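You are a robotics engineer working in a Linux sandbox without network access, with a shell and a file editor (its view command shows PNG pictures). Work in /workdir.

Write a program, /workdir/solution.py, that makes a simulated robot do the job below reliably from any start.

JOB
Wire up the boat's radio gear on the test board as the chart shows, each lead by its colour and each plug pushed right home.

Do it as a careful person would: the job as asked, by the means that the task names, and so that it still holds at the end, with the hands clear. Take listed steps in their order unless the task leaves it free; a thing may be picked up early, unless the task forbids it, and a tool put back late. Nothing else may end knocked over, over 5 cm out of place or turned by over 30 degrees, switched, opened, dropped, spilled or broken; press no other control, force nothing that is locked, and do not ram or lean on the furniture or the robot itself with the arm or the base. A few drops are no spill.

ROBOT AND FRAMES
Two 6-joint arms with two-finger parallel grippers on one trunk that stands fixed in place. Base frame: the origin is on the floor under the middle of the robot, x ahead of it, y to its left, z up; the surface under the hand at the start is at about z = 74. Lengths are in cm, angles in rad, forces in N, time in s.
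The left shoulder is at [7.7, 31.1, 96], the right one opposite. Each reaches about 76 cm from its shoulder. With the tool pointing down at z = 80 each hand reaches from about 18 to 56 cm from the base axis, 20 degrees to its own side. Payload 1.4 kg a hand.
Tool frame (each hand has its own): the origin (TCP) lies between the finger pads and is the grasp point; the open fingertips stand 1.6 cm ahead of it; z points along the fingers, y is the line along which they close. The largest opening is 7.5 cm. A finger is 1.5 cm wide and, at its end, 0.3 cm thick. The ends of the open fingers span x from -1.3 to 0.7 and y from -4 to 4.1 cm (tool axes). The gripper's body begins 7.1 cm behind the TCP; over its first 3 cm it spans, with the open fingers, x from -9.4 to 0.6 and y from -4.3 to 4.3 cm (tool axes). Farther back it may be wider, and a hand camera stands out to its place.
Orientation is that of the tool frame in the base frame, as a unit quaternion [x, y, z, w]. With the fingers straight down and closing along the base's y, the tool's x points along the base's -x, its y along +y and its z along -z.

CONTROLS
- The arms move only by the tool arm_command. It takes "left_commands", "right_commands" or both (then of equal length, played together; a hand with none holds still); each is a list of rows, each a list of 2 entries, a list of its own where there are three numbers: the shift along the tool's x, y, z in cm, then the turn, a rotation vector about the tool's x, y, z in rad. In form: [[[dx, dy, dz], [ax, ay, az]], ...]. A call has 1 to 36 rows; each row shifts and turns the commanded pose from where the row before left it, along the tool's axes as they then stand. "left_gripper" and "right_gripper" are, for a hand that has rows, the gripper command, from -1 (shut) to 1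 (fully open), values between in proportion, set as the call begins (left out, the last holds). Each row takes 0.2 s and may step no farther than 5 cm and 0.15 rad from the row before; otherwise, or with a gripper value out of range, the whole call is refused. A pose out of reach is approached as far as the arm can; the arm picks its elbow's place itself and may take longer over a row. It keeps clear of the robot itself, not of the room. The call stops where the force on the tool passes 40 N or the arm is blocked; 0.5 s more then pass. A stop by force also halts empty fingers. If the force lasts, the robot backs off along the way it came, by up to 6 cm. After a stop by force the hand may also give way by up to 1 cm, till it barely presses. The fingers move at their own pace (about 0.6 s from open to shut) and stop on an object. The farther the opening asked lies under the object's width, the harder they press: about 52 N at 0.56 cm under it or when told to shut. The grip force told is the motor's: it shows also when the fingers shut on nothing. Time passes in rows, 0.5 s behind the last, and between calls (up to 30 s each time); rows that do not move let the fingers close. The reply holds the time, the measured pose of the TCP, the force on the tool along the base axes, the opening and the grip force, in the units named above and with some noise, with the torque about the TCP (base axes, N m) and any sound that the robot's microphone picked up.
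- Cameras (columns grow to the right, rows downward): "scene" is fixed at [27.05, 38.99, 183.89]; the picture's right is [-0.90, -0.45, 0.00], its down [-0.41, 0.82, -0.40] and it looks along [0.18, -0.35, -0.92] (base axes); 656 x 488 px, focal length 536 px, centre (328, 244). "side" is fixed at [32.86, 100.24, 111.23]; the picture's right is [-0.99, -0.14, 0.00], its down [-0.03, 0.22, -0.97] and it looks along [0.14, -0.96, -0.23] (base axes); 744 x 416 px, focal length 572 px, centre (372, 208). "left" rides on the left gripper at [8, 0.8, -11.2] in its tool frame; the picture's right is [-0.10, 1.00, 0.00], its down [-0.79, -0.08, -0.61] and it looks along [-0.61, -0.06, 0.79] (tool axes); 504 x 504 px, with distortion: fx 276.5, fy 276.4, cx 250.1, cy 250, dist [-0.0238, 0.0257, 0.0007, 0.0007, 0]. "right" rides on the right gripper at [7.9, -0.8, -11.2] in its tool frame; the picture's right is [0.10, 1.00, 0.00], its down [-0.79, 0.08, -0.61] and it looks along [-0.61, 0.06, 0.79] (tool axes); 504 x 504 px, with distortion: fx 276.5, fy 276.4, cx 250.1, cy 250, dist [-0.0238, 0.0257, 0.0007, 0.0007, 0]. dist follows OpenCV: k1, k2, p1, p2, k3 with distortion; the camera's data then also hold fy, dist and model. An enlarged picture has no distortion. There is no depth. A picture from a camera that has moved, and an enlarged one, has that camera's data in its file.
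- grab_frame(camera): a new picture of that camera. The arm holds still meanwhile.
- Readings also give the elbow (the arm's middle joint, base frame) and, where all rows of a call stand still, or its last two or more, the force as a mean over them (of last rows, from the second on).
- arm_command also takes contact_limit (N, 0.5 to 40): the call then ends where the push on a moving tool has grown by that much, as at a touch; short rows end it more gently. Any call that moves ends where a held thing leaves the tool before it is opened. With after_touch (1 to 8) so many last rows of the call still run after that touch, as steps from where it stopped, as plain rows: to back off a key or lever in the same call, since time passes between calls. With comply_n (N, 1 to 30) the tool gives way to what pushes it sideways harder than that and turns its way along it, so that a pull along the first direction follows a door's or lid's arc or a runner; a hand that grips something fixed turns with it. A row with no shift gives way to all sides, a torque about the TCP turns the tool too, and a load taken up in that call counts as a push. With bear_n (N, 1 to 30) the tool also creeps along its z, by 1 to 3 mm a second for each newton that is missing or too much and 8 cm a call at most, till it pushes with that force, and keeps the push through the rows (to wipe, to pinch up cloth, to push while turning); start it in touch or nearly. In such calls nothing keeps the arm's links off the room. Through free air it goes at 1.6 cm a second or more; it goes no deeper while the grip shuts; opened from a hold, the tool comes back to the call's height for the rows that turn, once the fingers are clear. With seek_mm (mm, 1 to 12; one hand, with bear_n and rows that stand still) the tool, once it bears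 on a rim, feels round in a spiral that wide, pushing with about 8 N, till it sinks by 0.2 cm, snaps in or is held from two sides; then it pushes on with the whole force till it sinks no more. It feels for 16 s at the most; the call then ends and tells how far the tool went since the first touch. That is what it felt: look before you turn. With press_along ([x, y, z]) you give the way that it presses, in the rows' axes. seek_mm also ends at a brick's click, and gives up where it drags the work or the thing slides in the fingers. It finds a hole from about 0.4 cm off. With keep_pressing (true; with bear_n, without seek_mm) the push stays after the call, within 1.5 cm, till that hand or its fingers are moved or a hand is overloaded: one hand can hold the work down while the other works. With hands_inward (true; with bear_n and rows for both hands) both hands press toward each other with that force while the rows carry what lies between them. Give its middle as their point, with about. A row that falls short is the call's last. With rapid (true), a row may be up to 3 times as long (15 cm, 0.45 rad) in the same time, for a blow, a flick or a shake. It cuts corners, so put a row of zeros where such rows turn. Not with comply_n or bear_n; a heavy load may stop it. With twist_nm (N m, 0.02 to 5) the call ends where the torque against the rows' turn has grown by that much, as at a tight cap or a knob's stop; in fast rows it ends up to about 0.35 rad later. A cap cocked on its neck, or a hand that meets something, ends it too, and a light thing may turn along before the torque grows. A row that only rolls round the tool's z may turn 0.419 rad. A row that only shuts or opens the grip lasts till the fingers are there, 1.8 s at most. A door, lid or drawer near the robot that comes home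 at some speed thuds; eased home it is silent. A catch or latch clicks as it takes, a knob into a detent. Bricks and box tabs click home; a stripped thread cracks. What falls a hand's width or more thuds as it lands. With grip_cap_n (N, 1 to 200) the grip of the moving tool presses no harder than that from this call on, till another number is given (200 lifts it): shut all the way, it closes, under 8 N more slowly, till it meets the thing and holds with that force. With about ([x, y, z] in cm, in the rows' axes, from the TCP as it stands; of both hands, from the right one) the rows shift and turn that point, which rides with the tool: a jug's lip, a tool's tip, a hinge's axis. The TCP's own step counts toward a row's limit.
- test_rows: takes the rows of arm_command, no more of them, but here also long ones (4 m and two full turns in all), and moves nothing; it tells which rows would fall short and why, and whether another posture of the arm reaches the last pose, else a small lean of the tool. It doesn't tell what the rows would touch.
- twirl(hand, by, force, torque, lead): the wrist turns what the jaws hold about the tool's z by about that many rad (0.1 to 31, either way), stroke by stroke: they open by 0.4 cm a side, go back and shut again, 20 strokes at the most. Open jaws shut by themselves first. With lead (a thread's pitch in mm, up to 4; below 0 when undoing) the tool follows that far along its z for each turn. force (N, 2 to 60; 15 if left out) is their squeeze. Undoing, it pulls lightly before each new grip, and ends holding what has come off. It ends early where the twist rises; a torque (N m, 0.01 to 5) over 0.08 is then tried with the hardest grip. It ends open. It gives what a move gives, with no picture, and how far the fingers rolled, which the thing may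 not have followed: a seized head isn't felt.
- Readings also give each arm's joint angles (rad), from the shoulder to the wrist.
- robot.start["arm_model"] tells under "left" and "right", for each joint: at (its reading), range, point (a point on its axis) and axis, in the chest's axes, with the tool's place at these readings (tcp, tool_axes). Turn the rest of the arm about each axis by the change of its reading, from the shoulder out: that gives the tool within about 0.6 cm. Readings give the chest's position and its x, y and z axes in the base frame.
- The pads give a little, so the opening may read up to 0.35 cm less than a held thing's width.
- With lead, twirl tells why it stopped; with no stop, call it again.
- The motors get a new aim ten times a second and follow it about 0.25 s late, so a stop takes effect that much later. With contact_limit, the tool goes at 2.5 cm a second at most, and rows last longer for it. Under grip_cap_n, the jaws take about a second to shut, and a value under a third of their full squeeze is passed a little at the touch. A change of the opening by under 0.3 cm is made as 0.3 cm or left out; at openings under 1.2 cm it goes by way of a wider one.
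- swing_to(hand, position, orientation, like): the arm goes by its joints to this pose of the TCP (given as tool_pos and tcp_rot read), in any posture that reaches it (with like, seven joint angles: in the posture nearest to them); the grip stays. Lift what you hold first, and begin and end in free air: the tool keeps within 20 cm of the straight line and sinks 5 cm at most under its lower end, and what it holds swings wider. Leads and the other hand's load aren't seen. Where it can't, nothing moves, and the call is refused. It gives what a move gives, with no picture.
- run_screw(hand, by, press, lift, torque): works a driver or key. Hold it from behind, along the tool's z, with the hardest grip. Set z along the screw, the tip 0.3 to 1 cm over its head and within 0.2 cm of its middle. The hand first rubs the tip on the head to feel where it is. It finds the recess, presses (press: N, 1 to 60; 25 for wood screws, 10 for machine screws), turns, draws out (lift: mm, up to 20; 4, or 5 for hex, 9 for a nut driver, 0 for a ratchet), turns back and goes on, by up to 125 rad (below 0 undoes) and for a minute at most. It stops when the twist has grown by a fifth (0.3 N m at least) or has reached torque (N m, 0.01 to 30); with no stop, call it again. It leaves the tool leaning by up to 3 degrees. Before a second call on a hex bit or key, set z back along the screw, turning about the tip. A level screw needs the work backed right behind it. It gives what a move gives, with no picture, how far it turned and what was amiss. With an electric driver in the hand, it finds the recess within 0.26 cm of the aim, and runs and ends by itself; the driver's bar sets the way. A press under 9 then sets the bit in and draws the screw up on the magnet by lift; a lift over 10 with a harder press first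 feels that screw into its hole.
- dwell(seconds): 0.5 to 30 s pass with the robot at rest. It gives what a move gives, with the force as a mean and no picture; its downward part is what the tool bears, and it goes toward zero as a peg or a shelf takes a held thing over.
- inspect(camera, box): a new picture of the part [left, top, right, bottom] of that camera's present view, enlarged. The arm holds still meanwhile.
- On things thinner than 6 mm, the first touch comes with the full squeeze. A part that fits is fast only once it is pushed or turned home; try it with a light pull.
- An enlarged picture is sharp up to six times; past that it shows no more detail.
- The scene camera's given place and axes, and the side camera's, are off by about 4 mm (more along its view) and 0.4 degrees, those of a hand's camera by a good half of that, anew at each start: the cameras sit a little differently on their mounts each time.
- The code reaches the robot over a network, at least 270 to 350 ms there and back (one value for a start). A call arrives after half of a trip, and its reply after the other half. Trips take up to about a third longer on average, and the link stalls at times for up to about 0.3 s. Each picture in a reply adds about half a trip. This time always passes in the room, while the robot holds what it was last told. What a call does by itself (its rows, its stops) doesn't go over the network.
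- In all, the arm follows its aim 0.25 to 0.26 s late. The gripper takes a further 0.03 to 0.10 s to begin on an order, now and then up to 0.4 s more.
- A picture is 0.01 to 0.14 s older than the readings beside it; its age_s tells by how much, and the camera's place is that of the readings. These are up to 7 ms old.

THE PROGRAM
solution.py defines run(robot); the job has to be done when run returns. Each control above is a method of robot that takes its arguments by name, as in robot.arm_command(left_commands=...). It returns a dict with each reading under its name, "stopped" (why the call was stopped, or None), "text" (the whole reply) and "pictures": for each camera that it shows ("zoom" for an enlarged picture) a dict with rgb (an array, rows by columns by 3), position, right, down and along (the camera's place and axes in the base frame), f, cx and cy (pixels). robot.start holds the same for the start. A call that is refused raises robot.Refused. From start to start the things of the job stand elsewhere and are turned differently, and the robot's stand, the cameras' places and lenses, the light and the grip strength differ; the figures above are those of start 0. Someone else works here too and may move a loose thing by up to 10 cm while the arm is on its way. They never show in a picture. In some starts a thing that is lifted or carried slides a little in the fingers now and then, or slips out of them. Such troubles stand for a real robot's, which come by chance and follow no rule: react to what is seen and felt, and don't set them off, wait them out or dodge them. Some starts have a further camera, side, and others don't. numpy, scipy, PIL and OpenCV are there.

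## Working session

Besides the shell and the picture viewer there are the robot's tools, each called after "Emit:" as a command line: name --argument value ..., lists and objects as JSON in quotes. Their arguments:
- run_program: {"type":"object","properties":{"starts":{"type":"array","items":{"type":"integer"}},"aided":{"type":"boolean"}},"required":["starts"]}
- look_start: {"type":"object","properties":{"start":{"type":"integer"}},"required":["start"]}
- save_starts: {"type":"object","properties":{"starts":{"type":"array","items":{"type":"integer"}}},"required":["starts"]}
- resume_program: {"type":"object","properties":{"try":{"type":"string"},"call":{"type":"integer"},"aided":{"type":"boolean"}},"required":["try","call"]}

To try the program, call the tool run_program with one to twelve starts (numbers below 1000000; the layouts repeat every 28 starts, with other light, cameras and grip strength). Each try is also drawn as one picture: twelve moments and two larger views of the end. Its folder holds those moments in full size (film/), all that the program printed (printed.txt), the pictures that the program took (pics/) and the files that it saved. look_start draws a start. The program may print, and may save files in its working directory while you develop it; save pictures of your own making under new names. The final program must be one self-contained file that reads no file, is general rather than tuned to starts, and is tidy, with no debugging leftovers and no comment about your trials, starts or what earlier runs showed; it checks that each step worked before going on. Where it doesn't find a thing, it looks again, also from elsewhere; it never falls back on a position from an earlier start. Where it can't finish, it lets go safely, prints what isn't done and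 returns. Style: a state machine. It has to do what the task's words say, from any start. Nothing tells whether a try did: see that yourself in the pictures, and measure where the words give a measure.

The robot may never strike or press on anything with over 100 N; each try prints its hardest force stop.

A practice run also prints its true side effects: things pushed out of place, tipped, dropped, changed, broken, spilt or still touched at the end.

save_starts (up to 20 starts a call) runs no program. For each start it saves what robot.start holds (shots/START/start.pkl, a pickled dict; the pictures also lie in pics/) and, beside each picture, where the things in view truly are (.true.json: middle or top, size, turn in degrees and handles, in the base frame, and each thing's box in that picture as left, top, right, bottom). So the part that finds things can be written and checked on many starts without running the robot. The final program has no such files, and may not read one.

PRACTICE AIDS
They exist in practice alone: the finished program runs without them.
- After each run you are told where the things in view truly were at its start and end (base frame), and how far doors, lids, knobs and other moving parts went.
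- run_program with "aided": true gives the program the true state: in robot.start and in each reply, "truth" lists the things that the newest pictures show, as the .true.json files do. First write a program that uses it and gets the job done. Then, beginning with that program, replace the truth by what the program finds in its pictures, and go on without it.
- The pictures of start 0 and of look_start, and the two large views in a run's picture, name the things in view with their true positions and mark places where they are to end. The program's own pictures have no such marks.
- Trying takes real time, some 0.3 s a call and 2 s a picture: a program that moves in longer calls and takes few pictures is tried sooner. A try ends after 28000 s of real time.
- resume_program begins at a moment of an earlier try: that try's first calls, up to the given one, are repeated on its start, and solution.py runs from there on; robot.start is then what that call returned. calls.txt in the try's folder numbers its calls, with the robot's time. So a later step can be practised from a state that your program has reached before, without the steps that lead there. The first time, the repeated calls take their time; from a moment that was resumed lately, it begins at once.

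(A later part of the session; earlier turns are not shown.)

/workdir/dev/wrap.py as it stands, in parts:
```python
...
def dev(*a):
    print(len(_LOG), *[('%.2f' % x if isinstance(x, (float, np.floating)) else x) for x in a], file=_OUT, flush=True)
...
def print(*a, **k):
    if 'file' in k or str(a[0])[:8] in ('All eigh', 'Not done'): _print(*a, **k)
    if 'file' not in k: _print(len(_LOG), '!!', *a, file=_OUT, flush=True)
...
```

View /workdir/v/s.png

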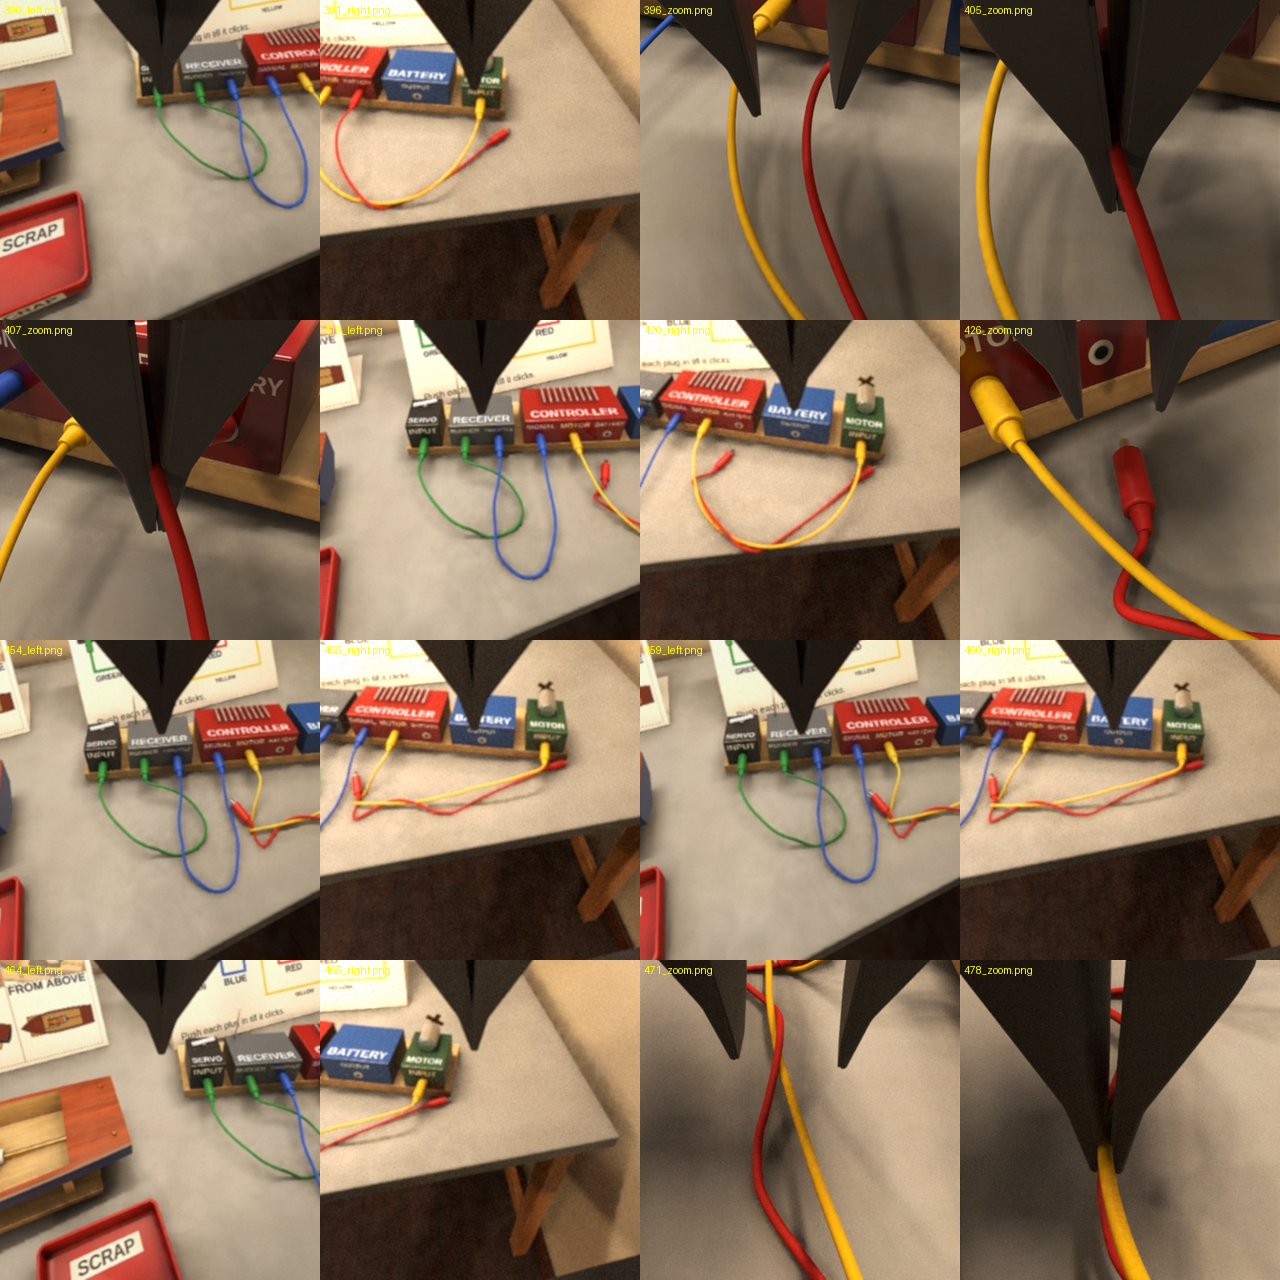

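```bash
cd /workdir && cat src/d_plan.py
```

```text
# ---------------------------------------------------------------------------- planning
HOVER = 4.5           # the hand looks at a plug from this far above its grip
CARRY_HEIGHT = 9.5
DRAW_HEIGHT = 26.5    # a plug lifted so high draws the other end of its lead, still lying,
DRAW_REACH = 21.0     # to so far from the point below it
# For each purpose of laying a plug down: how far its cord may well be left bent, and how much
# it matters that the plug can be plugged from there.
FAIR_BENDS = {'lay': 0.8, 'part': 0.5, 'draw': 1.3}
URGENCIES = {'lay': 6.0, 'part': 0.0, 'draw': 2.5}
# The pitches and rolls, in degrees and the best first, with which the hand takes a plug to put
# it in, a plug to lay it down, or a cord.
PLUGGING_LEANS = (35, 42), (0, 7, -7, 14, -14)
LAYING_LEANS = (20, 10, 35), (0, 7, -7, 14, -14, 21, -21)
CORD_LEANS = (15, 30), (0,)
GATE_GAP = 5.0        # the hand looks at the board with the pin this far from it
RUN_UP_GAP = 2.6      # the pin is lined up in runs from this far before the socket
READY_GAP = 0.7       # to this far


def lifted(pose, height):
    return frame(UP * height) @ pose


def shortfall(value, wanted):
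    return np.maximum(0.0, 1 - value / wanted) ** 2


def hand_spheres(opening):
    """Centres and radii that cover the fingers, the gripper, its camera and the wrist."""
    spheres = [[x, sign * (opening / 2 + thick), z, 0] for z, front, thick in FINGER_SECTIONS
               for x in (front, (front + 0.7) / 2, 0.7) for sign in (1, -1)]
    spheres += [[x, y, -8.2, 1.1] for x in (-8.4, -4.4, -0.4) for y in (-3.4, 0, 3.4)]
    spheres += [[8, y, -11.2, 1.8] for y in (-0.8, 0.8)]
    spheres += [[-4.4, 0, z, 4.5] for z in (-13, -18, -23)]
    return np.array(spheres)


def room_for_hand(survey, pose, opening):
    spheres = hand_spheres(opening)
    return survey.clearance(apply(pose, spheres[:, :3]), spheres[:, 3])


@dataclass
class Grip:
    """A way to take something that lies on the table, the fingers' heels beside it."""
    arm: Arm
    pitch: float
    roll: float = 0.0
    twist: float = 0.0        # of the hand against the plug; the shutting fingers take it out
    backward: bool = False    # the hand heads toward the cord, not toward the pin
    opening: float = 3.2
    cost: float = 0.0

    def heading(self, yaw):
        return wrap(yaw + np.pi * self.backward)

    def pose(self, centre, yaw, dip=0.0):
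        """The hand's pose for a plug with this centre and yaw, whose pin points down by dip."""
        depth = (BODY_RADIUS - 0.8 * abs(np.sin(self.roll))) / np.cos(self.roll)
        behind = 1 - 1.2 * self.pitch if self.backward else 0.7
        return (frame(centre) @ turned(UP * self.heading(yaw)) @ turned(EX * self.roll)
                @ turned(EY * dip * (self.pitch > rad(30) and not self.backward))
                @ hand_pose([-behind, 0, -depth], 0, self.pitch, tool_point=FINGER_HEEL))

    def onto(self, plug):
        return self.pose(plug.centre, plug.yaw + self.twist, plug.dip)

    def adapted(self, plug):
        """This grip, or the nearest twist of it with which the hand gets to the plug."""
        most = rad(55 if plug.remainder else 37)
        for change in sorted(rad(np.arange(-32, 33, 4)), key=abs):
            grip = replace(self, twist=self.twist + change)
            if abs(grip.twist) < most and self.arm.margin(grip.onto(plug)) > 0.02:
                return grip
        raise Setback('the hand cannot turn to the plug')


@dataclass
class Task:
    """To take a plug or a piece of its cord, and put it into a socket or down on a spot."""
    piece: Plug
    grip: Grip
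    cost: float
    socket: float = None
    spot: Plug = None
    summits: tuple = ()           # where it is lifted to on the way, to draw the lead in

    @property
    def goal(self):
        """The hand's pose in which it takes the piece."""
        return self.grip.onto(self.piece)

    def resembles(self, other):
        return (self.grip.arm is other.grip.arm and self.grip.backward == other.grip.backward
                and self.piece.colour == other.piece.colour
                and (self.socket is None) == (other.socket is None)
                and bool(self.piece.remainder) == bool(other.piece.remainder)
                and np.linalg.norm(self.piece.centre - other.piece.centre)
                < (6 if self.piece.remainder else 2.5))


def in_the_way(survey, plug, opening):
    """How much other leads, or the table's edge, are where the fingers come down; infinite
    if they would come down round a seated plug or its cord, or pinch two cords."""
    pose = frame(plug.centre) @ turned(UP * plug.yaw)
    gap = min(look_up(overhead, apply(pose, np.outer([-2, -1, 0, 1], EX))).min() - opening / 2
              for colour, overhead in survey.overheads.items()
              if colour != plug.colour or plug.centre[2] <= BODY_RADIUS)
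    across = apply(pose, [[x, y, 0] for x in np.arange(-1.2, 0.7, 0.2)
                          for y in np.arange(-opening / 2 - 0.4, opening / 2 + 0.5, 0.2)])
    others = look_up(survey.clutter[plug.colour], across)
    if gap < 1.1 or (plug.remainder and others.min() < 0.6):
        return np.inf
    return (12 * np.mean(others < 0) + 2 * np.mean(look_up(survey.room, across) < 0)
            + 8 * shortfall(gap, 2.6))


def grips_for(survey, plug, arm, backward, pitches, rolls):
    """The ways in which this arm can take this plug, the best first."""
    grips = []
    crowding = {opening: in_the_way(survey, plug, opening) for opening in (3.2, 2.4)}
    for pitch, roll, twist in product(pitches, rolls, (0, 12, -12, 24, -24)):
        for opening in (3.2, 2.4)[:1 + (abs(twist) < 20)]:
            grip = Grip(arm, rad(pitch), rad(roll), rad(twist), backward, opening)
            pose = grip.onto(plug)
            margin = arm.margin(pose, lifted(pose, CARRY_HEIGHT))
            if margin < 0.07:
                break
            room = room_for_hand(survey, pose, opening)
            if room > 0 and np.isfinite(crowding[opening]):
                grip.cost = (abs(pitch - pitches[0]) / 25 + (roll / 12) ** 2 + (twist / 20) ** 2
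                             + (3.2 - opening) + 3 * shortfall(margin, 0.3)
                             + 4 * shortfall(room, 1.5) + crowding[opening])
                grips.append(grip)
    return sorted(grips, key=lambda grip: grip.cost)


def socket_point(socket):
    return np.array([0, socket, SOCKET_HEIGHT])


def holding_pose(survey, arm, socket):
    """Where the shut fingers of this arm best press the board down while the other hand
    pushes at this socket: on a module's flat top, as upright as the arm's length allows."""
    shoulder = apply(inverse(arm.rig.board), [6, 30 * SIDES[arm.side], 96])
    options = []
    for box in BOARD_BOXES[1:]:
        for x, y, pitch in product((1.8, 2.8), np.linspace(box[1] + 2.2, box[4] - 2.2, 4),
                                   range(20, 66, 5)):
            apart = (y - socket) * SIDES[arm.side]
            spot = np.array([x, y, box[5]])
            pose = hand_pose(spot, np.arctan2(*(spot - shoulder)[1::-1]), rad(pitch),
                             tool_point=FINGER_HEEL)
            if apart > 14 and arm.margin(pose, lifted(pose, 9)) > 0.12:
                room = room_for_hand(survey, lifted(pose, 1.2), 0)
                cost = abs(apart - 19) / 8 + pitch / 20 - x + 5 * shortfall(room, 1)
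                options.append((cost, pose))
    return min(options, key=lambda option: option[0])[1] if options else None


def plugging_cost(survey, arm, pitch, socket):
    """How awkward it is for this arm to push a plug into this socket; infinite if it cannot."""
    seat = Grip(arm, pitch).pose(socket_point(socket) - EX * BODY_LENGTH / 2, 0)
    pushing = arm.solve(seat) + arm.push(seat, FINGER_HEEL, 24 * EX)
    margin = min(arm.margin(seat, frame([-GATE_GAP - 2, 0, 6]) @ seat), joint_margin(pushing) + 0.1)
    if margin < 0.1 or holding_pose(survey, arm.rig.other(arm), socket) is None:
        return np.inf
    return 3 * shortfall(margin, 0.3) + 2 * (arm.solve(seat)[4] - np.pi / 2) ** 2


def route(grip, start, spot, summits=()):
    """The hand's poses on the way from where it took a piece to above a spot. From the summit
    of a draw it stays high at first, so that the cord stays taut and pushes nothing back."""
    def pose(centre, heading, pitch):
        return (grip.pose(centre, heading + np.pi * grip.backward)
                @ turned(EY * (grip.pitch - pitch)))

    first, last = grip.heading(start.yaw + grip.twist), grip.heading(spot.yaw)
    origin = start.centre + UP * CARRY_HEIGHT - min(start.remainder, 4) * direction(start.yaw)
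    goal, pitch, delay = spot.centre + UP * 6, grip.pitch, 1
    if len(summits) > 1:
        origin[1] = summits[0][1]
    poses = [pose(origin, first, pitch)] + [pose(point, 0, rad(42)) for point in summits[:-1]]
    if summits:
        origin = summits[-1]
        first, pitch, delay = (last, pitch, 1) if start.remainder else (0.0, rad(36), 3)
    else:
        origin[0] = min(origin[0], -6)
    for share in np.linspace(0, 1, 9):
        late = share ** delay
        poses.append(pose(origin + (goal - origin) * [late, share, late],
                          first + share * (last - first), pitch + late * (grip.pitch - pitch)))
    return poses


class Lead:
    """What can be done next with one lead."""

    def __init__(self, survey, rig, colour):
        self.survey, self.rig, self.colour, self.length = survey, rig, colour, CORD_LENGTH[colour]
        self.free = [socket for socket in CHART[colour] if socket not in survey.seated]
        self.seated = [seated_plug(colour, socket) for socket in CHART[colour]
                       if socket in survey.seated]
        self.plugs = [plug for plug in survey.plugs if plug.colour == colour]
        self.clutter = survey.clutter[colour]
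        self.socket_costs = {(arm, pitch, socket): plugging_cost(survey, arm, rad(pitch), socket)
                             for arm, pitch, socket
                             in product(rig.arms, PLUGGING_LEANS[0], self.free)}

    def mate(self, plug):
        """The plug at the other end of the cord, if it shows."""
        return next((other for other in self.seated + self.plugs
                     if np.linalg.norm(other.centre - plug.centre) > 2.7), None)

    def far_end(self, plug):
        """The plug at the other end of the cord; if it does not show, where the cord heads."""
        if self.mate(plug):
            return self.mate(plug)
        cord = self.survey.trace_cord(plug, self.length)
        onward = unit(cord[-1] - [plug.centre, *cord][-min(4, len(cord) + 1)]) * [1, 1, 0]
        return Plug(self.colour, cord[-1] + (0.8 * (self.length - len(cord)) + 2.25) * onward,
                    np.arctan2(onward[1], onward[0]))

    def runs_back(self, plug):
        """Whether this plug's cord runs past the board to a plug that is out of reach."""
        return (not self.seated and not plug.remainder and self.far_end(plug).centre[0]
                > max(7 if self.mate(plug) else 4, plug.centre[0] + 12))

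    def drawing(self, plug, arm):
        """Where to lift a plug to, to draw the other end of its lead forward: first beside the
        board, which peels the cord out if the board stands on it, then back toward the robot;
        farther where the lane is too narrow for the hand to get at a plug beside the board."""
        passing = min(self.survey.trace_cord(plug, self.length), key=lambda point: abs(point[0]))[1]
        room = np.minimum(self.survey.room, self.survey.overhead - 2)
        options = []
        for y, x in product(np.sign(passing) * np.arange(27, 38, 0.5), range(-28, -18)):
            lane = look_up(room, np.c_[np.arange(-14, 5), np.full(19, y)]).min()
            summits = np.array([-3, y, DRAW_HEIGHT]), np.array([x, y, DRAW_HEIGHT])
            landing = summits[1] + EX * DRAW_REACH
            points = [*summits, *(summits[1] - np.outer((5, 10), np.sign(y) * EY))]
            margin = arm.margin(*[hand_pose(point + UP, 0, rad(pitch))
                                  for point, pitch in zip(points, (42, 36, 36, 36))])
            options.append((5 * shortfall(lane, 11) + ((y - passing) / 12) ** 2
                            + abs(landing[0] + (7 if lane < 6.5 else 5)) / 5
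                            + 8 * shortfall(self.survey.inland(landing), 13)
                            + 30 * shortfall(margin, 0.15), summits))
        return min(options, key=lambda option: option[0])[1]

    def hoisting(self, piece):
        """Where to lift a piece from the middle of a seated plug's cord to, to haul in its end."""
        if self.seated and piece.remainder > (12 if self.plugs else 0):
            held = self.length + 2.25 - piece.remainder
            way = direction(0, rad(np.interp(held, (8, 14), (110, 78))))
            return (self.seated[0].tail + min(0.9 * held, piece.remainder) * way,)
        return ()

    def trouble(self, places):
        """How hard it would be to get at plugs that lie at these places."""
        survey = self.survey
        low, tall, _ = [look_up(distance, places).clip(0) for _, distance in survey.obstacles]
        return (8 * shortfall(look_up(survey.room, places).clip(0), 4.5)
                + 5 * shortfall(low, 6) + 8 * shortfall(tall, 6)
                + 8 * shortfall(look_up(survey.overhead, places), 7)
                + 8 * shortfall(survey.inland(places), 6) + (places[..., 0] + 2).clip(0) / 3)

    def straying(self, places, socket):
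        """How much plugs at these places would be pushed about by their cord, over the table's
        edge or under seated plugs, or would lie under it, when their mate goes into this socket."""
        slack = self.length - np.linalg.norm(places - socket_point(socket), axis=-1)
        beside = np.hypot((places[..., 0] + 9).clip(None, 0), places[..., 1] - socket)
        return (np.clip(slack / 8, 0, 1.5) * (0.8 + 5 * shortfall(self.survey.inland(places), 11))
                + 12 * shortfall(look_up(self.survey.overhead, places), np.maximum(1, slack - 8))
                + 8 * shortfall(beside, 7))

    def propping(self, places, axes):
        """How much plugs that lie so would be tipped by their cord riding over a raised loop."""
        props = (4.5, self.survey.loops[self.colour]), (7, self.survey.overhead)
        return np.max([(most - behind / 4)
                       * shortfall(look_up(distances, places - behind * axes).clip(0), 1.5)
                       for most, distances in props for behind in np.arange(2, 12, 0.8)], 0)

    def plugging_tasks(self, plug):
        """The ways to take a plug as it lies and put it into a free socket."""
        mate = self.far_end(plug)
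        awkward = self.propping(plug.centre, direction(plug.yaw)) / 2
        if not self.seated:
            awkward += min(self.trouble(mate.centre) + 3 * (not self.mate(plug)), 12)
        for arm in self.rig.arms:
            grips = grips_for(self.survey, plug, arm, False, *PLUGGING_LEANS)
            for pitch, socket in product(PLUGGING_LEANS[0], self.free):
                grip = next((grip for grip in grips if grip.pitch == rad(pitch)), None)
                if grip and np.isfinite(self.socket_costs[arm, pitch, socket]):
                    cost = awkward + grip.cost + self.socket_costs[arm, pitch, socket]
                    if not self.seated:
                        cost += self.straying(mate.centre, socket)
                    yield Task(plug, grip, cost, socket)

    def open_places(self):
        """Places where a plug would lie in the open, and how crowded each is."""
        places = map_points(BODY_RADIUS)[::7, ::7].reshape(-1, 3)
        room = look_up(self.survey.room, places)
        crowding = (8 * shortfall(room, 6) + 8 * shortfall(look_up(self.clutter, places), 3.5)
                    + 24 * shortfall(look_up(self.survey.overhead, places), 6)
                    + 2.5 * self.covering(places, places))
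        kept = (places[:, 0] < -5) & (places[:, 1] < 35) & (room > 3) & (crowding < 6)
        return places[kept], crowding[kept]

    def retaking_cost(self, spot):
        """How awkward it would be to plug from this spot."""
        costs = [np.inf]
        for arm in self.rig.arms:
            pose = Grip(arm, rad(35)).onto(spot)
            margin = arm.margin(pose)
            if margin > 0.07:
                costs.append(3 * shortfall(margin, 0.45)
                             + 4 * shortfall(room_for_hand(self.survey, pose, 3.2), 2.5)
                             + min(self.socket_costs[arm, 35, socket] for socket in self.free))
        return min(costs)

    def covering(self, starts, ends):
        """How much straight cords between these points would lie over other leads' plugs."""
        chords, costs = ends - starts, 0.0
        for plug in self.survey.plugs:
            if plug.colour != self.colour:
                shares = (chords * (plug.centre - starts)).sum(-1) / (1e-9 + (chords ** 2).sum(-1))
                nearest = starts + shares.clip(0, 1)[..., None] * chords
                costs = costs + 4 * shortfall(np.linalg.norm(nearest - plug.centre, axis=-1), 4.5)
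        return costs

    def spot_costs(self, held, grip, mate, purpose):
        """For plugs that lie at open places (columns) and point in all directions (rows):
        the spots for the held piece, and how far each is from what is wanted: in the open,
        with the cord not in a heap, and with a loose mate drawn or pushed to a good place;
        and how much the other end would stray if this one, or else the mate, is plugged first."""
        places, crowding = self.open_places()
        yaws = rad(np.arange(-180, 180, 12))[:, None]
        turns = grip.heading(yaws) - grip.heading(held.yaw)
        axes = np.stack([np.cos(yaws), np.sin(yaws), 0 * yaws], -1)
        spots = places - 0.8 * held.remainder * axes
        costs = (crowding + 0.1 * turns ** 2 + 99 * (look_up(self.survey.room, spots) < 2)
                 + 2 * shortfall(look_up(self.clutter, places + 2 * axes).clip(0), 1.5)
                 + 2 * shortfall(look_up(self.survey.room, places - 7 * axes).clip(0), 2)
                 + 1.5 * held.remainder * shortfall(self.survey.inland(places), 14)
                 + 8 * shortfall(np.linalg.norm((places - mate.centre)[:, :2], axis=1), 9)
                 + self.propping(places, axes))
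        chords, chord = (spots - 2.25 * axes - mate.tail) * [1, 1, 0], (held.tail - mate.tail)[:2]
        leaving = wrap(np.arctan2(chords[..., 1], chords[..., 0]) - mate.yaw - np.pi)
        before = wrap(np.arctan2(chord[1], chord[0]) - mate.yaw - np.pi)
        curl = before + wrap(held.yaw - before - mate.yaw - np.pi)
        arriving = curl + turns - leaving
        bends = abs(np.array([leaving * bool(self.seated),
                              wrap(arriving) if self.hoisting(held) else arriving]))
        length = self.length - held.remainder
        slack = (length - np.linalg.norm(chords, axis=-1)
                 - 4.5 * (bends - np.sin(bends.clip(0, np.pi))).sum(0))
        costs += (bends[1] / FAIR_BENDS[purpose]) ** 2
        strays = np.zeros((2, *costs.shape))
        if self.seated:
            costs += ((slack - 4) / 9) ** 2 + 99 * (slack < 2) + self.covering(mate.tail, places)
            return spots, yaws, costs, strays
        pushed = (np.clip(slack - 2 * max(0, length - np.linalg.norm(chord)), 0, 10)
                  * np.interp(bends[1], (0.3, 1.0), (1, 0.35)))
        landings = mate.centre - unit(chords) * np.minimum(slack, pushed)[..., None]
        costs += self.trouble(landings) + self.covering(landings, places) / 2
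        if purpose == 'part':
            return spots, yaws, costs + abs(landings[..., 1] - max(self.free) + 3) / 1.2, strays
        costs += 8 * shortfall(look_up(self.survey.overhead, (landings + mate.centre) / 2), 6)
        costs += (slack / 9) ** 2 + (pushed / 5) ** 2 + self.covering(landings, places) / 2
        for stray, end in zip(strays, (landings, places)):
            stray += np.min([self.straying(end, socket) for socket in self.free], 0)
        return spots, yaws, costs, strays

    def laying_task(self, piece, grip, mate, summits=(), purpose='lay'):
        """The best way to lay a piece, taken with this grip, so that its plug is easy to take."""
        held = replace(piece, yaw=piece.yaw + grip.twist)
        if purpose == 'draw':
            mate = Plug(self.colour, summits[1] * [1, 1, 0] + EX * DRAW_REACH, 0)
            held = Plug(self.colour, mate.centre - EX * (self.length + 4.5), np.pi)
        spots, yaws, costs, strays = self.spot_costs(held, grip, mate, purpose)
        costs, strays, best = costs + strays.min(0), strays - strays.min(0), None
        for index in np.argsort(costs, None)[:6000]:
            turn, place = np.unravel_index(index, costs.shape)
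            spot, cost = Plug(self.colour, spots[turn, place], yaws[turn, 0]), costs[turn, place]
            if cost > (best.cost - grip.cost if best else 40):
                break
            pose = grip.pose(spot.centre, spot.yaw)
            if grip.arm.margin(pose) > 0.08:
                ahead = 0.8 * piece.remainder * direction(spot.yaw)
                plug = replace(spot, centre=spot.centre + ahead)
                firsts = strays[:, turn, place] + [self.retaking_cost(plug), URGENCIES[purpose]]
                cost += (grip.cost + firsts.min()
                         + 4 * shortfall(room_for_hand(self.survey, pose, 3.2), 2))
                if (cost < (best.cost if best else np.inf)
                        and grip.arm.margin(*route(grip, piece, spot, summits)) > 0.03):
                    best = Task(piece, grip, cost, spot=spot, summits=summits)
        return best

    def laying_tasks(self, piece, mate, purpose='lay'):
        """The ways to take a piece from either end and lay it out anew."""
        drawing = self.runs_back(piece)
        purpose = 'draw' if drawing else purpose
        leans = CORD_LEANS if piece.remainder else LAYING_LEANS
        for backward, arm in product((True,) if drawing else (False, True), self.rig.arms):
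            grips = grips_for(self.survey, piece, arm, backward, *leans)
            summits = self.drawing(piece, arm) if drawing and grips else self.hoisting(piece)
            task = grips and self.laying_task(piece, grips[0], mate, summits, purpose)
            if task:
                task.cost += piece.remainder / 2
                yield task

    def cord_pieces(self):
        """Pieces of cord by which a loose plug can be moved, each with the lead's other plug."""
        for plug in self.plugs:
            cord, mate = self.survey.trace_cord(plug, 15), self.far_end(plug)
            for index in range(2, len(cord) - 2, 2):
                yield self.piece_of(cord[::-1], len(cord) - 1 - index, index + 2.25), mate
        for plug in self.seated + (self.plugs if len(self.plugs) < len(self.free) else []):
            cord = self.survey.trace_cord(plug, self.length)
            for index in range(len(cord) - 1, 6 if self.seated else 11, -2):
                yield self.piece_of(cord, index, self.length - index + 2.25), plug

    def piece_of(self, cord, index, remainder):
        along = cord[min(index + 2, len(cord) - 1)] - cord[index - 2]
        return Plug(self.colour, np.r_[cord[index, :2], max(BODY_RADIUS, cord[index, 2])],
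                    np.arctan2(along[1], along[0]), remainder=remainder)

    def parting_task(self):
        """How to draw the lead to the right until all of it lies before its own sockets;
        None if it does."""
        if self.seated or not self.plugs:
            return None
        piece = min(self.plugs, key=lambda plug: plug.centre[1])
        mate = self.far_end(piece)
        if mate.centre[1] < max(self.free) + 2.5:
            return None
        tasks = [task for task in self.laying_tasks(piece, mate, 'part')
                 if np.linalg.norm(task.spot.centre - mate.centre) > self.length + 6.5]
        return min(tasks, key=lambda task: task.cost, default=None)

    def next_task(self, fair_cost, tried):
        """Plugging if it costs no more than is fair; else laying a plug out anew; else moving
        it by its cord. What has been tried before costs more."""
        stages = [
            (task for plug in self.plugs for task in self.plugging_tasks(plug)),
            (task for plug in self.plugs for task in self.laying_tasks(plug, self.far_end(plug))),
            (task for piece, mate in self.cord_pieces() for task in self.laying_tasks(piece, mate))]
        best = None
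        for stage, least in zip(stages, (0, fair_cost, fair_cost + 2)):
            if best and best.cost <= least:
                break
            for task in stage:
                repeats = sum(task.resembles(other) for other in tried)
                task.cost = least + task.cost / (3 if least else 1) + 2 * repeats ** 2
                if repeats < 3 and (best is None or task.cost < best.cost):
                    best = task
        return best
```

```bash
cd /workdir && python - <<'E'
import glob,re,collections
rows=collections.defaultdict(list)
for d in sorted(glob.glob('runs/05[1-8]_start*/dev.txt')):
    run=d.split('/')[1]; s=int(run.split('start')[1])
    t=[l for l in open(d) if ' TASK ' in l]
    if len(t)<10: continue
    c=collections.Counter(l.split()[2] for l in t if 'cost 0 ' not in l)
    rows[s%28].append('%s:g%db%dy%dr%d'%(run[1:3]+'_'+str(s),c['green'],c['blue'],c['yellow'],c['red']))
for k in sorted(rows): print(k,' '.join(rows[k]))
E
cat dev/wrap.py | head -90
```

```text
0 51_196:g3b2y7r3 57_448:g3b2y3r3 58_476:g3b2y4r3
1 54_225:g3b2y6r3 56_421:g3b2y7r3
2 51_198:g3b3y3r3 57_450:g3b3y3r3
3 51_199:g3b3y4r3 57_451:g3b2y4r3
4 51_200:g3b2y3r3 55_256:g3b2y3r3 57_452:g3b2y3r3
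5 51_201:g3b2y3r3 57_453:g3b2y3r3
6 54_230:g5b4y5r3 56_426:g3b3y5r3
7 54_231:g3b2y3r3 57_455:g3b2y3r3
8 54_232:g3b3y3r3 55_260:g3b2y4r4 57_456:g3b2y4r3
9 54_233:g3b3y4r4 57_457:g3b2y4r3
10 54_234:g3b2y3r3 57_458:g3b2y3r3
11 54_235:g3b2y3r4 57_459:g3b2y3r3
12 54_236:g3b2y3r4 55_264:g3b2y3r3 57_460:g4b2y3r6 58_488:g4b2y4r4
13 51_209:g3b2y3r3 55_265:g3b2y3r3 57_461:g3b2y3r3
14 51_210:g4b3y3r3 56_434:g4b3y3r3
15 54_239:g3b2y3r1 55_267:g3b2y3r3 56_435:g3b2y3r3 58_463:g3b2y3r3
16 51_212:g3b2y4r3 55_268:g3b2y3r3 56_436:g3b3y3r4 58_464:g7b2y3r14
17 54_241:g3b3y3r3 58_465:g3b2y3r3
18 54_242:g3b2y4r3 58_466:g3b2y4r3
19 54_243:g3b2y3r3 56_411:g3b2y5r3
20 51_216:g5b2y3r3 58_468:g3b4y4r3
21 51_217:g3b2y3r3 55_273:g4b2y3r3 58_469:g3b2y3r3
22 55_274:g8b3y3r3 56_442:g4b3y3r4
23 55_275:g3b3y3r3 58_471:g3b3y4r3
24 51_220:g3b2y5r6 56_416:g4b2y4r3
25 51_221:g11b8y4r3 55_389:g3b3y11r9 56_389:g3b3y6r3 56_417:g3b2y4r3 58_473:g3b2y4r3 58_501:g3b2y3r3
26 55_278:g4b3y3r3 58_474:g4b2y3r3
27 55_279:g5b3y3r3 56_279:g3b2y3r3 56_447:g3b2y4r3


# ======================= dev only =======================
import pickle as _pk, time as _tm, traceback as _tb
np.set_printoptions(precision=2, suppress=True, linewidth=220)
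_LOG = []; _OUT = open('dev.txt', 'w'); _T0 = _tm.time(); _NS = [0]
class _P(_pk.Pickler):
    def persistent_id(s, o): return o.__name__ if isinstance(o, type) and globals().get(o.__name__) is o and o.__module__ == __name__ else None
    def reducer_override(s, o):
        if type(o).__module__ == __name__ and not isinstance(o, type): return object.__new__, (type(o),), o.__dict__
        return NotImplemented
class U(_pk.Unpickler):
    def persistent_load(s, n): return globals()[n]
class _Stub: pass
def dev(*a):
    print(len(_LOG), *[('%.2f' % x if isinstance(x, (float, np.floating)) else x) for x in a], file=_OUT, flush=True)
def dev_state(job, state):
    dev('==', state.__name__, 'real %.0f' % (_tm.time() - _T0), 't', job.rig.reply.get('time_s'))
    if state.__name__ in ('look_over', 'choose', 'line_up'):
        r = job.rig.robot; job.rig.robot = None; sv = job.survey
        if state.__name__ == 'look_over' and sv: job.survey = _Stub(); job.survey.shades = sv.shades.astype(np.float16)
        if state.__name__ == 'look_over' or DEV_FULL: _P(open('state%d.pkl' % len(_LOG), 'wb')).dump((job, state.__name__))
        job.rig.robot = r; job.survey = sv
def dev_survey(job):
    from PIL import Image
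    Image.fromarray(draw_survey(job.survey)).save('map%02d.png' % _NS[0]); _NS[0] += 1
    b = job.rig.board
    dev('board', b[:2, 3], np.degrees(rotation_of(b)[2]), 'skews', *[np.r_[a.skew[:3, 3], np.degrees(rotation_of(a.skew))] for a in job.rig.arms])
    dev('plugs', *['%s(%.1f,%.1f,%.0f|%.2f)' % (p.colour[0], *p.centre[:2], np.degrees(p.yaw), p.score) for p in job.survey.plugs], 'seated', list(job.seated))
def dev_task(t):
    g = t.grip
    dev('TASK', t.piece.colour, t.piece.centre[:2], np.degrees(t.piece.yaw).round(), g.arm.side, np.degrees([g.pitch, g.roll, g.twist]), g.backward, g.opening, 'cost', t.cost, 'socket', t.socket, t.spot and ('spot', t.spot.centre[:2], round(np.degrees(t.spot.yaw))), t.summits and np.round(t.summits).tolist(), t.piece.remainder or None)
def dev_peek(job):
    if not DEV_PEEK: return
    for c in ('scene', 'side'):
        if c in job.rig.robot.start['pictures']:
            r = job.rig.robot.grab_frame(camera=c)
            dev('peek', *['%s%s%.0f' % (t['name'][0], apply(inverse(job.rig.board), t['centre']), t['yaw'] + 90) for t in r.get('truth', []) if t['name'] == job.task.piece.colour + ' plug'])
class _Robot:
    def __init__(s, r): s.r = r; s.start = r.start; s.Refused = r.Refused
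    def __getattr__(s, n):
        def f(**k):
            try: r = getattr(s.r, n)(**k)
            except s.Refused as e: dev('REFUSED', n, e); raise
            _LOG.append((n, k, dict(r)))
            if r.get('stopped'): dev('STOPPED', n, r['stopped'])
            if r.get('heard'): dev('heard', r['heard'])
            return r
        return f
_print = print
def print(*a, **k):
    if 'file' in k or str(a[0])[:8] in ('All eigh', 'Not done'): _print(*a, **k)
    if 'file' not in k: _print(len(_LOG), '!!', *a, file=_OUT, flush=True)
MOST_ROUNDS = min(MOST_ROUNDS, 26)
def run(robot):
    r = _Robot(robot)
    try:
        if DEV_RESUME:
            job, st = U(open(DEV_RESUME, 'rb')).load(); job.rig.robot = r
            for k, v in vars(Job.__new__(Job)).items(): job.__dict__.setdefault(k, v)
            if job.survey is True: job.survey = _Stub(); job.survey.shades = np.zeros((280, 540, 3))
            if job.survey: job.survey.shades = job.survey.shades.astype(np.float32)
            job.rig.heard += globals().get('DEV_HEARD', '')
            job.run(getattr(job, st))
        else: Job(r).run()
    except Exception: dev(_tb.format_exc()); _print(_tb.format_exc()[-600:])
    dev('END real %.0f' % (_tm.time() - _T0))
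    _pk.dump([('start', {}, dict(robot.start))] + _LOG, open('log.pkl', 'wb'))
```

```bash
cd /workdir && cat src/c_arms.py && cat runs/060_start1472/pics/391_right.json | head -c 900; cat dev/plan2.py
```

```text
# ---------------------------------------------------------------------------- the arms
class Setback(Exception):
    """A step did not work; the job lets go, looks again and goes on."""


class Stop(Setback):
    """The robot ended a move because it met too much force."""


class Arm:
    """One arm. Poses are in the board's frame and corrected for the error of the readings."""

    def __init__(self, rig, side):
        self.rig, self.side = rig, side
        self.skew = np.eye(4)                 # from the hand as read to the hand as it is
        self.aim = self.joints
        self.opening = FULL_OPENING
        self.white = None
        self.camera_shifts = []               # estimates of the camera's place on its mount
        self.camera_mount = inverse(self.reading) @ self.camera_of(rig.reply['pictures'][side])
        self.lens = rig.reply['pictures'][side]

    @staticmethod
    def camera_of(picture):
        return frame(picture['position'],
                     np.stack([picture['right'], picture['down'], picture['along']], 1))

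    @property
    def joints(self):
        return np.delete(np.array(self.rig.reply[self.side + '_joint angles'], float), 2)

    @property
    def reading(self):
        return frame(self.rig.reply[self.side + '_tool_pos'],
                     Rotation.from_quat(self.rig.reply[self.side + '_tcp_rot']).as_matrix())

    @property
    def pose(self):
        return inverse(self.rig.board) @ self.reading @ self.skew

    @property
    def width(self):
        return self.rig.reply[self.side + '_grip_width']

    @property
    def support(self):
        """The upward force on the hand."""
        return self.rig.reply[self.side + '_contact_force'][2]

    @property
    def trailing(self):
        """How far the hand is from its aim."""
        return np.linalg.norm((tool_pose(self.side, self.aim) - self.reading)[:3, 3])

    def solve(self, pose):
        return joints_for(self.side, self.rig.board @ pose @ inverse(self.skew))

    def room_before_stand(self, reading):
        """How much nearer the robot lets the camera come to its own stand."""
        x, y, z = (reading @ self.camera_mount)[:3, 3]
        beyond = np.array([x - max(0, 2.5 - abs(y) / 5), z]) - STAND_CORNER
        return np.linalg.norm(beyond.clip(0)) - 5.4

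    def margin(self, *poses):
        """The least room in these poses: of the joints, of the camera before the stand, and
        of the hand and the elbow beside the wall."""
        margins = []
        for pose in poses:
            joints = self.solve(pose)
            stand = self.room_before_stand(self.rig.board @ pose @ inverse(self.skew))
            sides = apply(self.rig.board @ pose, HAND_EXTREMES[:, :3])[:, 1] - HAND_EXTREMES[:, 3]
            margins += [joint_margin(joints), (stand + 0.7) / 10,
                        (sides.min() - self.rig.wall + 0.5) / 10,
                        (elbow_y(self.side, joints) - self.rig.wall - 7) / 6]
        return min(margins)

    def lag_at(self, pose):
        """What to add to the aim to make up for falling short of this pose."""
        return np.clip(self.solve(pose) - joints_for(self.side, self.reading), -0.1, 0.1)

    def push(self, pose, tool_point, force):
        return deflection(self.side, self.solve(pose), tool_point, self.rig.board[:3, :3] @ force)

    def swing(self, pose):
        """Goes by the joints through free air."""
        joints = np.clip(self.solve(pose), JOINT_MIN + 0.03, JOINT_MAX - 0.03)
        goal = tool_pose(self.side, joints)
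        self.rig.call('swing_to', hand=self.side, position=goal[:3, 3].tolist(),
                      orientation=Rotation.from_matrix(goal[:3, :3]).as_quat().tolist(),
                      like=np.insert(joints, 2, 0).tolist())
        self.aim = joints

    def track(self, poses, step=3.0, lag=0.0):
        """Aims, row by row, along straight lines from the present aim through the poses;
        step is the rows' length, for all lines or for each."""
        last = inverse(self.rig.board) @ tool_pose(self.side, self.aim - lag) @ self.skew
        aims = []
        for pose, length in zip(poses, np.broadcast_to(step, len(poses))):
            move = inverse(last) @ pose
            count = int(max(np.linalg.norm(move[:3, 3]), np.linalg.norm(rotation_of(move)) * 25)
                        / length) + 1
            aims += [np.clip(self.solve(between(last, pose, (row + 1) / count)) + lag,
                             JOINT_MIN + 0.01, JOINT_MAX - 0.01) for row in range(count)]
            last = pose
        return aims

    def move(self, *poses, step=3.0, lag=0.0, rest=2):
        aims = self.track(poses, step, lag)
        self.rig.play({self: aims + aims[-1:] * rest})

    def tow(self, poses, most_lag):
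        """Moves in short legs, as long as the hand trails its aim by no more than this."""
        aims = self.track(poses, 2.2)
        for first in range(0, len(aims), 3):
            self.rig.play({self: aims[first:first + 3]})
            dev('tow', self.trailing, self.pose[:3, 3].round(0), self.rig.reply[self.side + '_contact_force'])  # dev
            if self.trailing > most_lag:
                self.aim = self.joints
                raise Setback('the lead is caught')

    def set_opening(self, opening):
        self.opening = opening
        self.rig.play({self: [self.aim] * 4})

    def box_round(self, points, radius):
        """The square part of the camera's picture that shows these points and what is near."""
        local = apply(inverse(self.pose @ self.camera_mount), points)
        scales = self.lens['f'] / local[:, 2:].clip(1)
        low = ((local[:, :2] - radius) * scales).min(0)
        high = ((local[:, :2] + radius) * scales).max(0)
        half, size = min(max(high - low) / 2, 240), np.array(self.lens['rgb'].shape[1::-1])
        middle = np.clip([self.lens['cx'], self.lens['cy']] + (low + high) / 2, half, size - half)
        return np.r_[middle - half, middle + half].round().astype(int).tolist()

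    def look(self, points=None, radius=None):
        """A picture from the hand's camera: all of it, or what lies round these points."""
        if points is None:
            picture = self.rig.call('grab_frame', camera=self.side)['pictures'][self.side]
        else:
            box = self.box_round(points, radius)
            picture = self.rig.call('inspect', camera=self.side, box=box)['pictures']['zoom']
        if self.white is None:
            self.white = table_shade(picture['rgb'])
        mount = inverse(self.reading) @ self.camera_of(picture)
        view = View(picture, mount, self.pose, self.width, self.white)
        shift = camera_shift(view) if points is not None and self.width > 2 else None
        dev('camera shift', shift) if self.width > 2 else 0  # dev
        if shift is not None:
            self.camera_shifts.append(shift)
        if self.camera_shifts:
            view.mount = frame(np.median(self.camera_shifts, 0)) @ mount
        return view

    def believe(self, pose):
        """Takes the hand to be at this pose."""
        self.skew = inverse(self.reading) @ self.rig.board @ pose


class Rig:
    """The robot: its newest readings, both arms, and where the board stands before it."""

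    def __init__(self, robot):
        self.robot, self.reply = robot, robot.start
        self.heard = ''
        self.board = on_table(50, -5, 0)      # a first guess, to aim the cameras by
        self.walls = []                       # each look's estimate of the right-hand wall's y
        self.wall = -np.inf
        self.arms = [Arm(self, side) for side in SIDES]

    def other(self, arm):
        return self.arms[arm is self.arms[0]]

    def call(self, control, **arguments):
        try:
            reply = getattr(self.robot, control)(**arguments)
        except self.robot.Refused as refusal:
            raise Setback(f'{control} was refused: {refusal}') from refusal
        self.heard += str(reply.get('heard') or '')
        if 'left_tool_pos' in reply:
            self.reply = reply
        if reply.get('stopped'):
            for arm in self.arms:
                arm.aim = arm.joints
            raise Stop(f'{control} stopped: {reply["stopped"]}')
        return reply

    def play(self, tracks):
        """Plays equally long lists of joint aims, one for each moving arm."""
        rows = {arm: [] for arm in tracks}
        poses = {arm: [tool_pose(arm.side, aim) for aim in [arm.aim] + aims]
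                 for arm, aims in tracks.items()}
        for index in range(len(next(iter(tracks.values())))):
            pairs = {arm: path[index:index + 2] for arm, path in poses.items()}
            moves = [inverse(start) @ end for start, end in pairs.values()]
            count = int(max(max(np.linalg.norm(move[:3, 3]) / 4.8,
                                np.linalg.norm(rotation_of(move)) / 0.145) for move in moves)) + 1
            for (arm, pair), part in product(pairs.items(), range(count)):
                move = inverse(between(*pair, part / count)) @ between(*pair, (part + 1) / count)
                rows[arm].append([move[:3, 3].tolist(), rotation_of(move).tolist()])
        for arm, aims in tracks.items():
            arm.aim = aims[-1]
        for first in range(0, len(next(iter(rows.values()))), 36):
            arguments = {}
            for arm in tracks:
                arguments[arm.side + '_commands'] = rows[arm][first:first + 36]
                arguments[arm.side + '_gripper'] = 2 * arm.opening / FULL_OPENING - 1
            self.call('arm_command', **arguments)


{"position": [14.36, -17.31, 110.59], "right": [0.1851, 0.9826, 0.0135], "down": [0.6189, -0.1272, 0.7752], "along": [0.7633, -0.1352, -0.6317], "f": 276.5, "cx": 250.1, "cy": 250.0, "fy": 276.4, "dist": [-0.0238, 0.0257, 0.0007, 0.0007, 0], "model": "radial", "age_s": 0.018}"""python dev/plan2.py RUN [call...] : look_over + choose with the CURRENT code on the recorded pictures of RUN"""
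import sys,time,types,glob,re,pickle,os;sys.path.insert(0,'/workdir/dev')
from replay import *
from data import *
G=current();G['dev']=G['dev_survey']=G['dev_task']=G['dev_state']=lambda *a:None;globals().update({k:v for k,v in G.items() if not k.startswith('__')})
class _Stub: pass
G['_Stub']=_Stub
class U(pickle.Unpickler):
    def persistent_load(s,n): return G[n]
def show(t):
    if not t: return None
    g=t.grip;return '%s %s %.0f %s %s back=%d op %.1f cost %.1f sock %s rem %.0f'%(t.piece.colour,t.piece.centre[:2],np.degrees(t.piece.yaw),g.arm.side,np.degrees([g.pitch,g.roll,g.twist]),g.backward,g.opening,t.cost,t.socket,t.piece.remainder)+(' spot %s %.0f summit %s'%(t.spot.centre[:2],np.degrees(t.spot.yaw),np.round(t.summits).tolist()) if t.spot else '')
P=lambda p:tuple(int(a) for a in (539-(p[1]-MAP_ORIGIN[1])/CELL,279-(p[0]-MAP_ORIGIN[0])/CELL))
def surveyed(run,call,log):
    job,st=U(open(f'{rundir(run)}/state{call}.pkl','rb')).load();n=[call]
    class R:
        Refused=KeyError
        def __getattr__(s,name):
            def f(**k):
                n[0]+=1;assert log[n[0]][0]==name,(n[0],name,log[n[0]][0]);return log[n[0]][2]
            return f
    if job.survey is True: job.survey=_Stub();job.survey.shades=np.zeros((280,540,3))
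    if job.survey: job.survey.shades=job.survey.shades.astype(np.float32)
    job.rig.heard='';job.rig.walls=[];job.rig.wall=-np.inf;job.tried=[];job.rig.robot=R();job.look_over();return job
if __name__=='__main__':
    run=sys.argv[1];log=load(run);calls=[int(c) for c in sys.argv[2:]] or sorted(int(re.findall(r'(\d+).pkl',f)[0]) for f in glob.glob(rundir(run)+'/state*.pkl'))
    ims=[]
    for c in calls:
        try: job=surveyed(run,c,log)
        except (AssertionError,Setback) as e: print(c,'skip',e);continue
        t0=time.time();job.choose();t=job.task;print(c,show(t),'%.1fs'%(time.time()-t0),'wall %.1f'%job.rig.wall)
        im=draw_survey(job.survey)
        if t: cv2.circle(im,P(t.piece.centre),4,(255,255,255),-1)
        if t and t.spot: cv2.arrowedLine(im,P(t.spot.tail),P(t.spot.centre+2.5*direction(t.spot.yaw)),(255,255,255),2,tipLength=.3)
        for q in (t.summits if t else ()): cv2.circle(im,P(q),5,(255,0,255),-1)
        im=np.ascontiguousarray(im[40:260,20:520]);cv2.putText(im,str(c),(3,14),0,.5,(255,255,0));ims.append(im)
    k=min(3,len(ims))
    while len(ims)%k: ims.append(ims[0]*0)
    from PIL import Image
    Image.fromarray(np.vstack([np.hstack(ims[i:i+k]) for i in range(0,len(ims),k)])).save('/workdir/v/t.png')
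```

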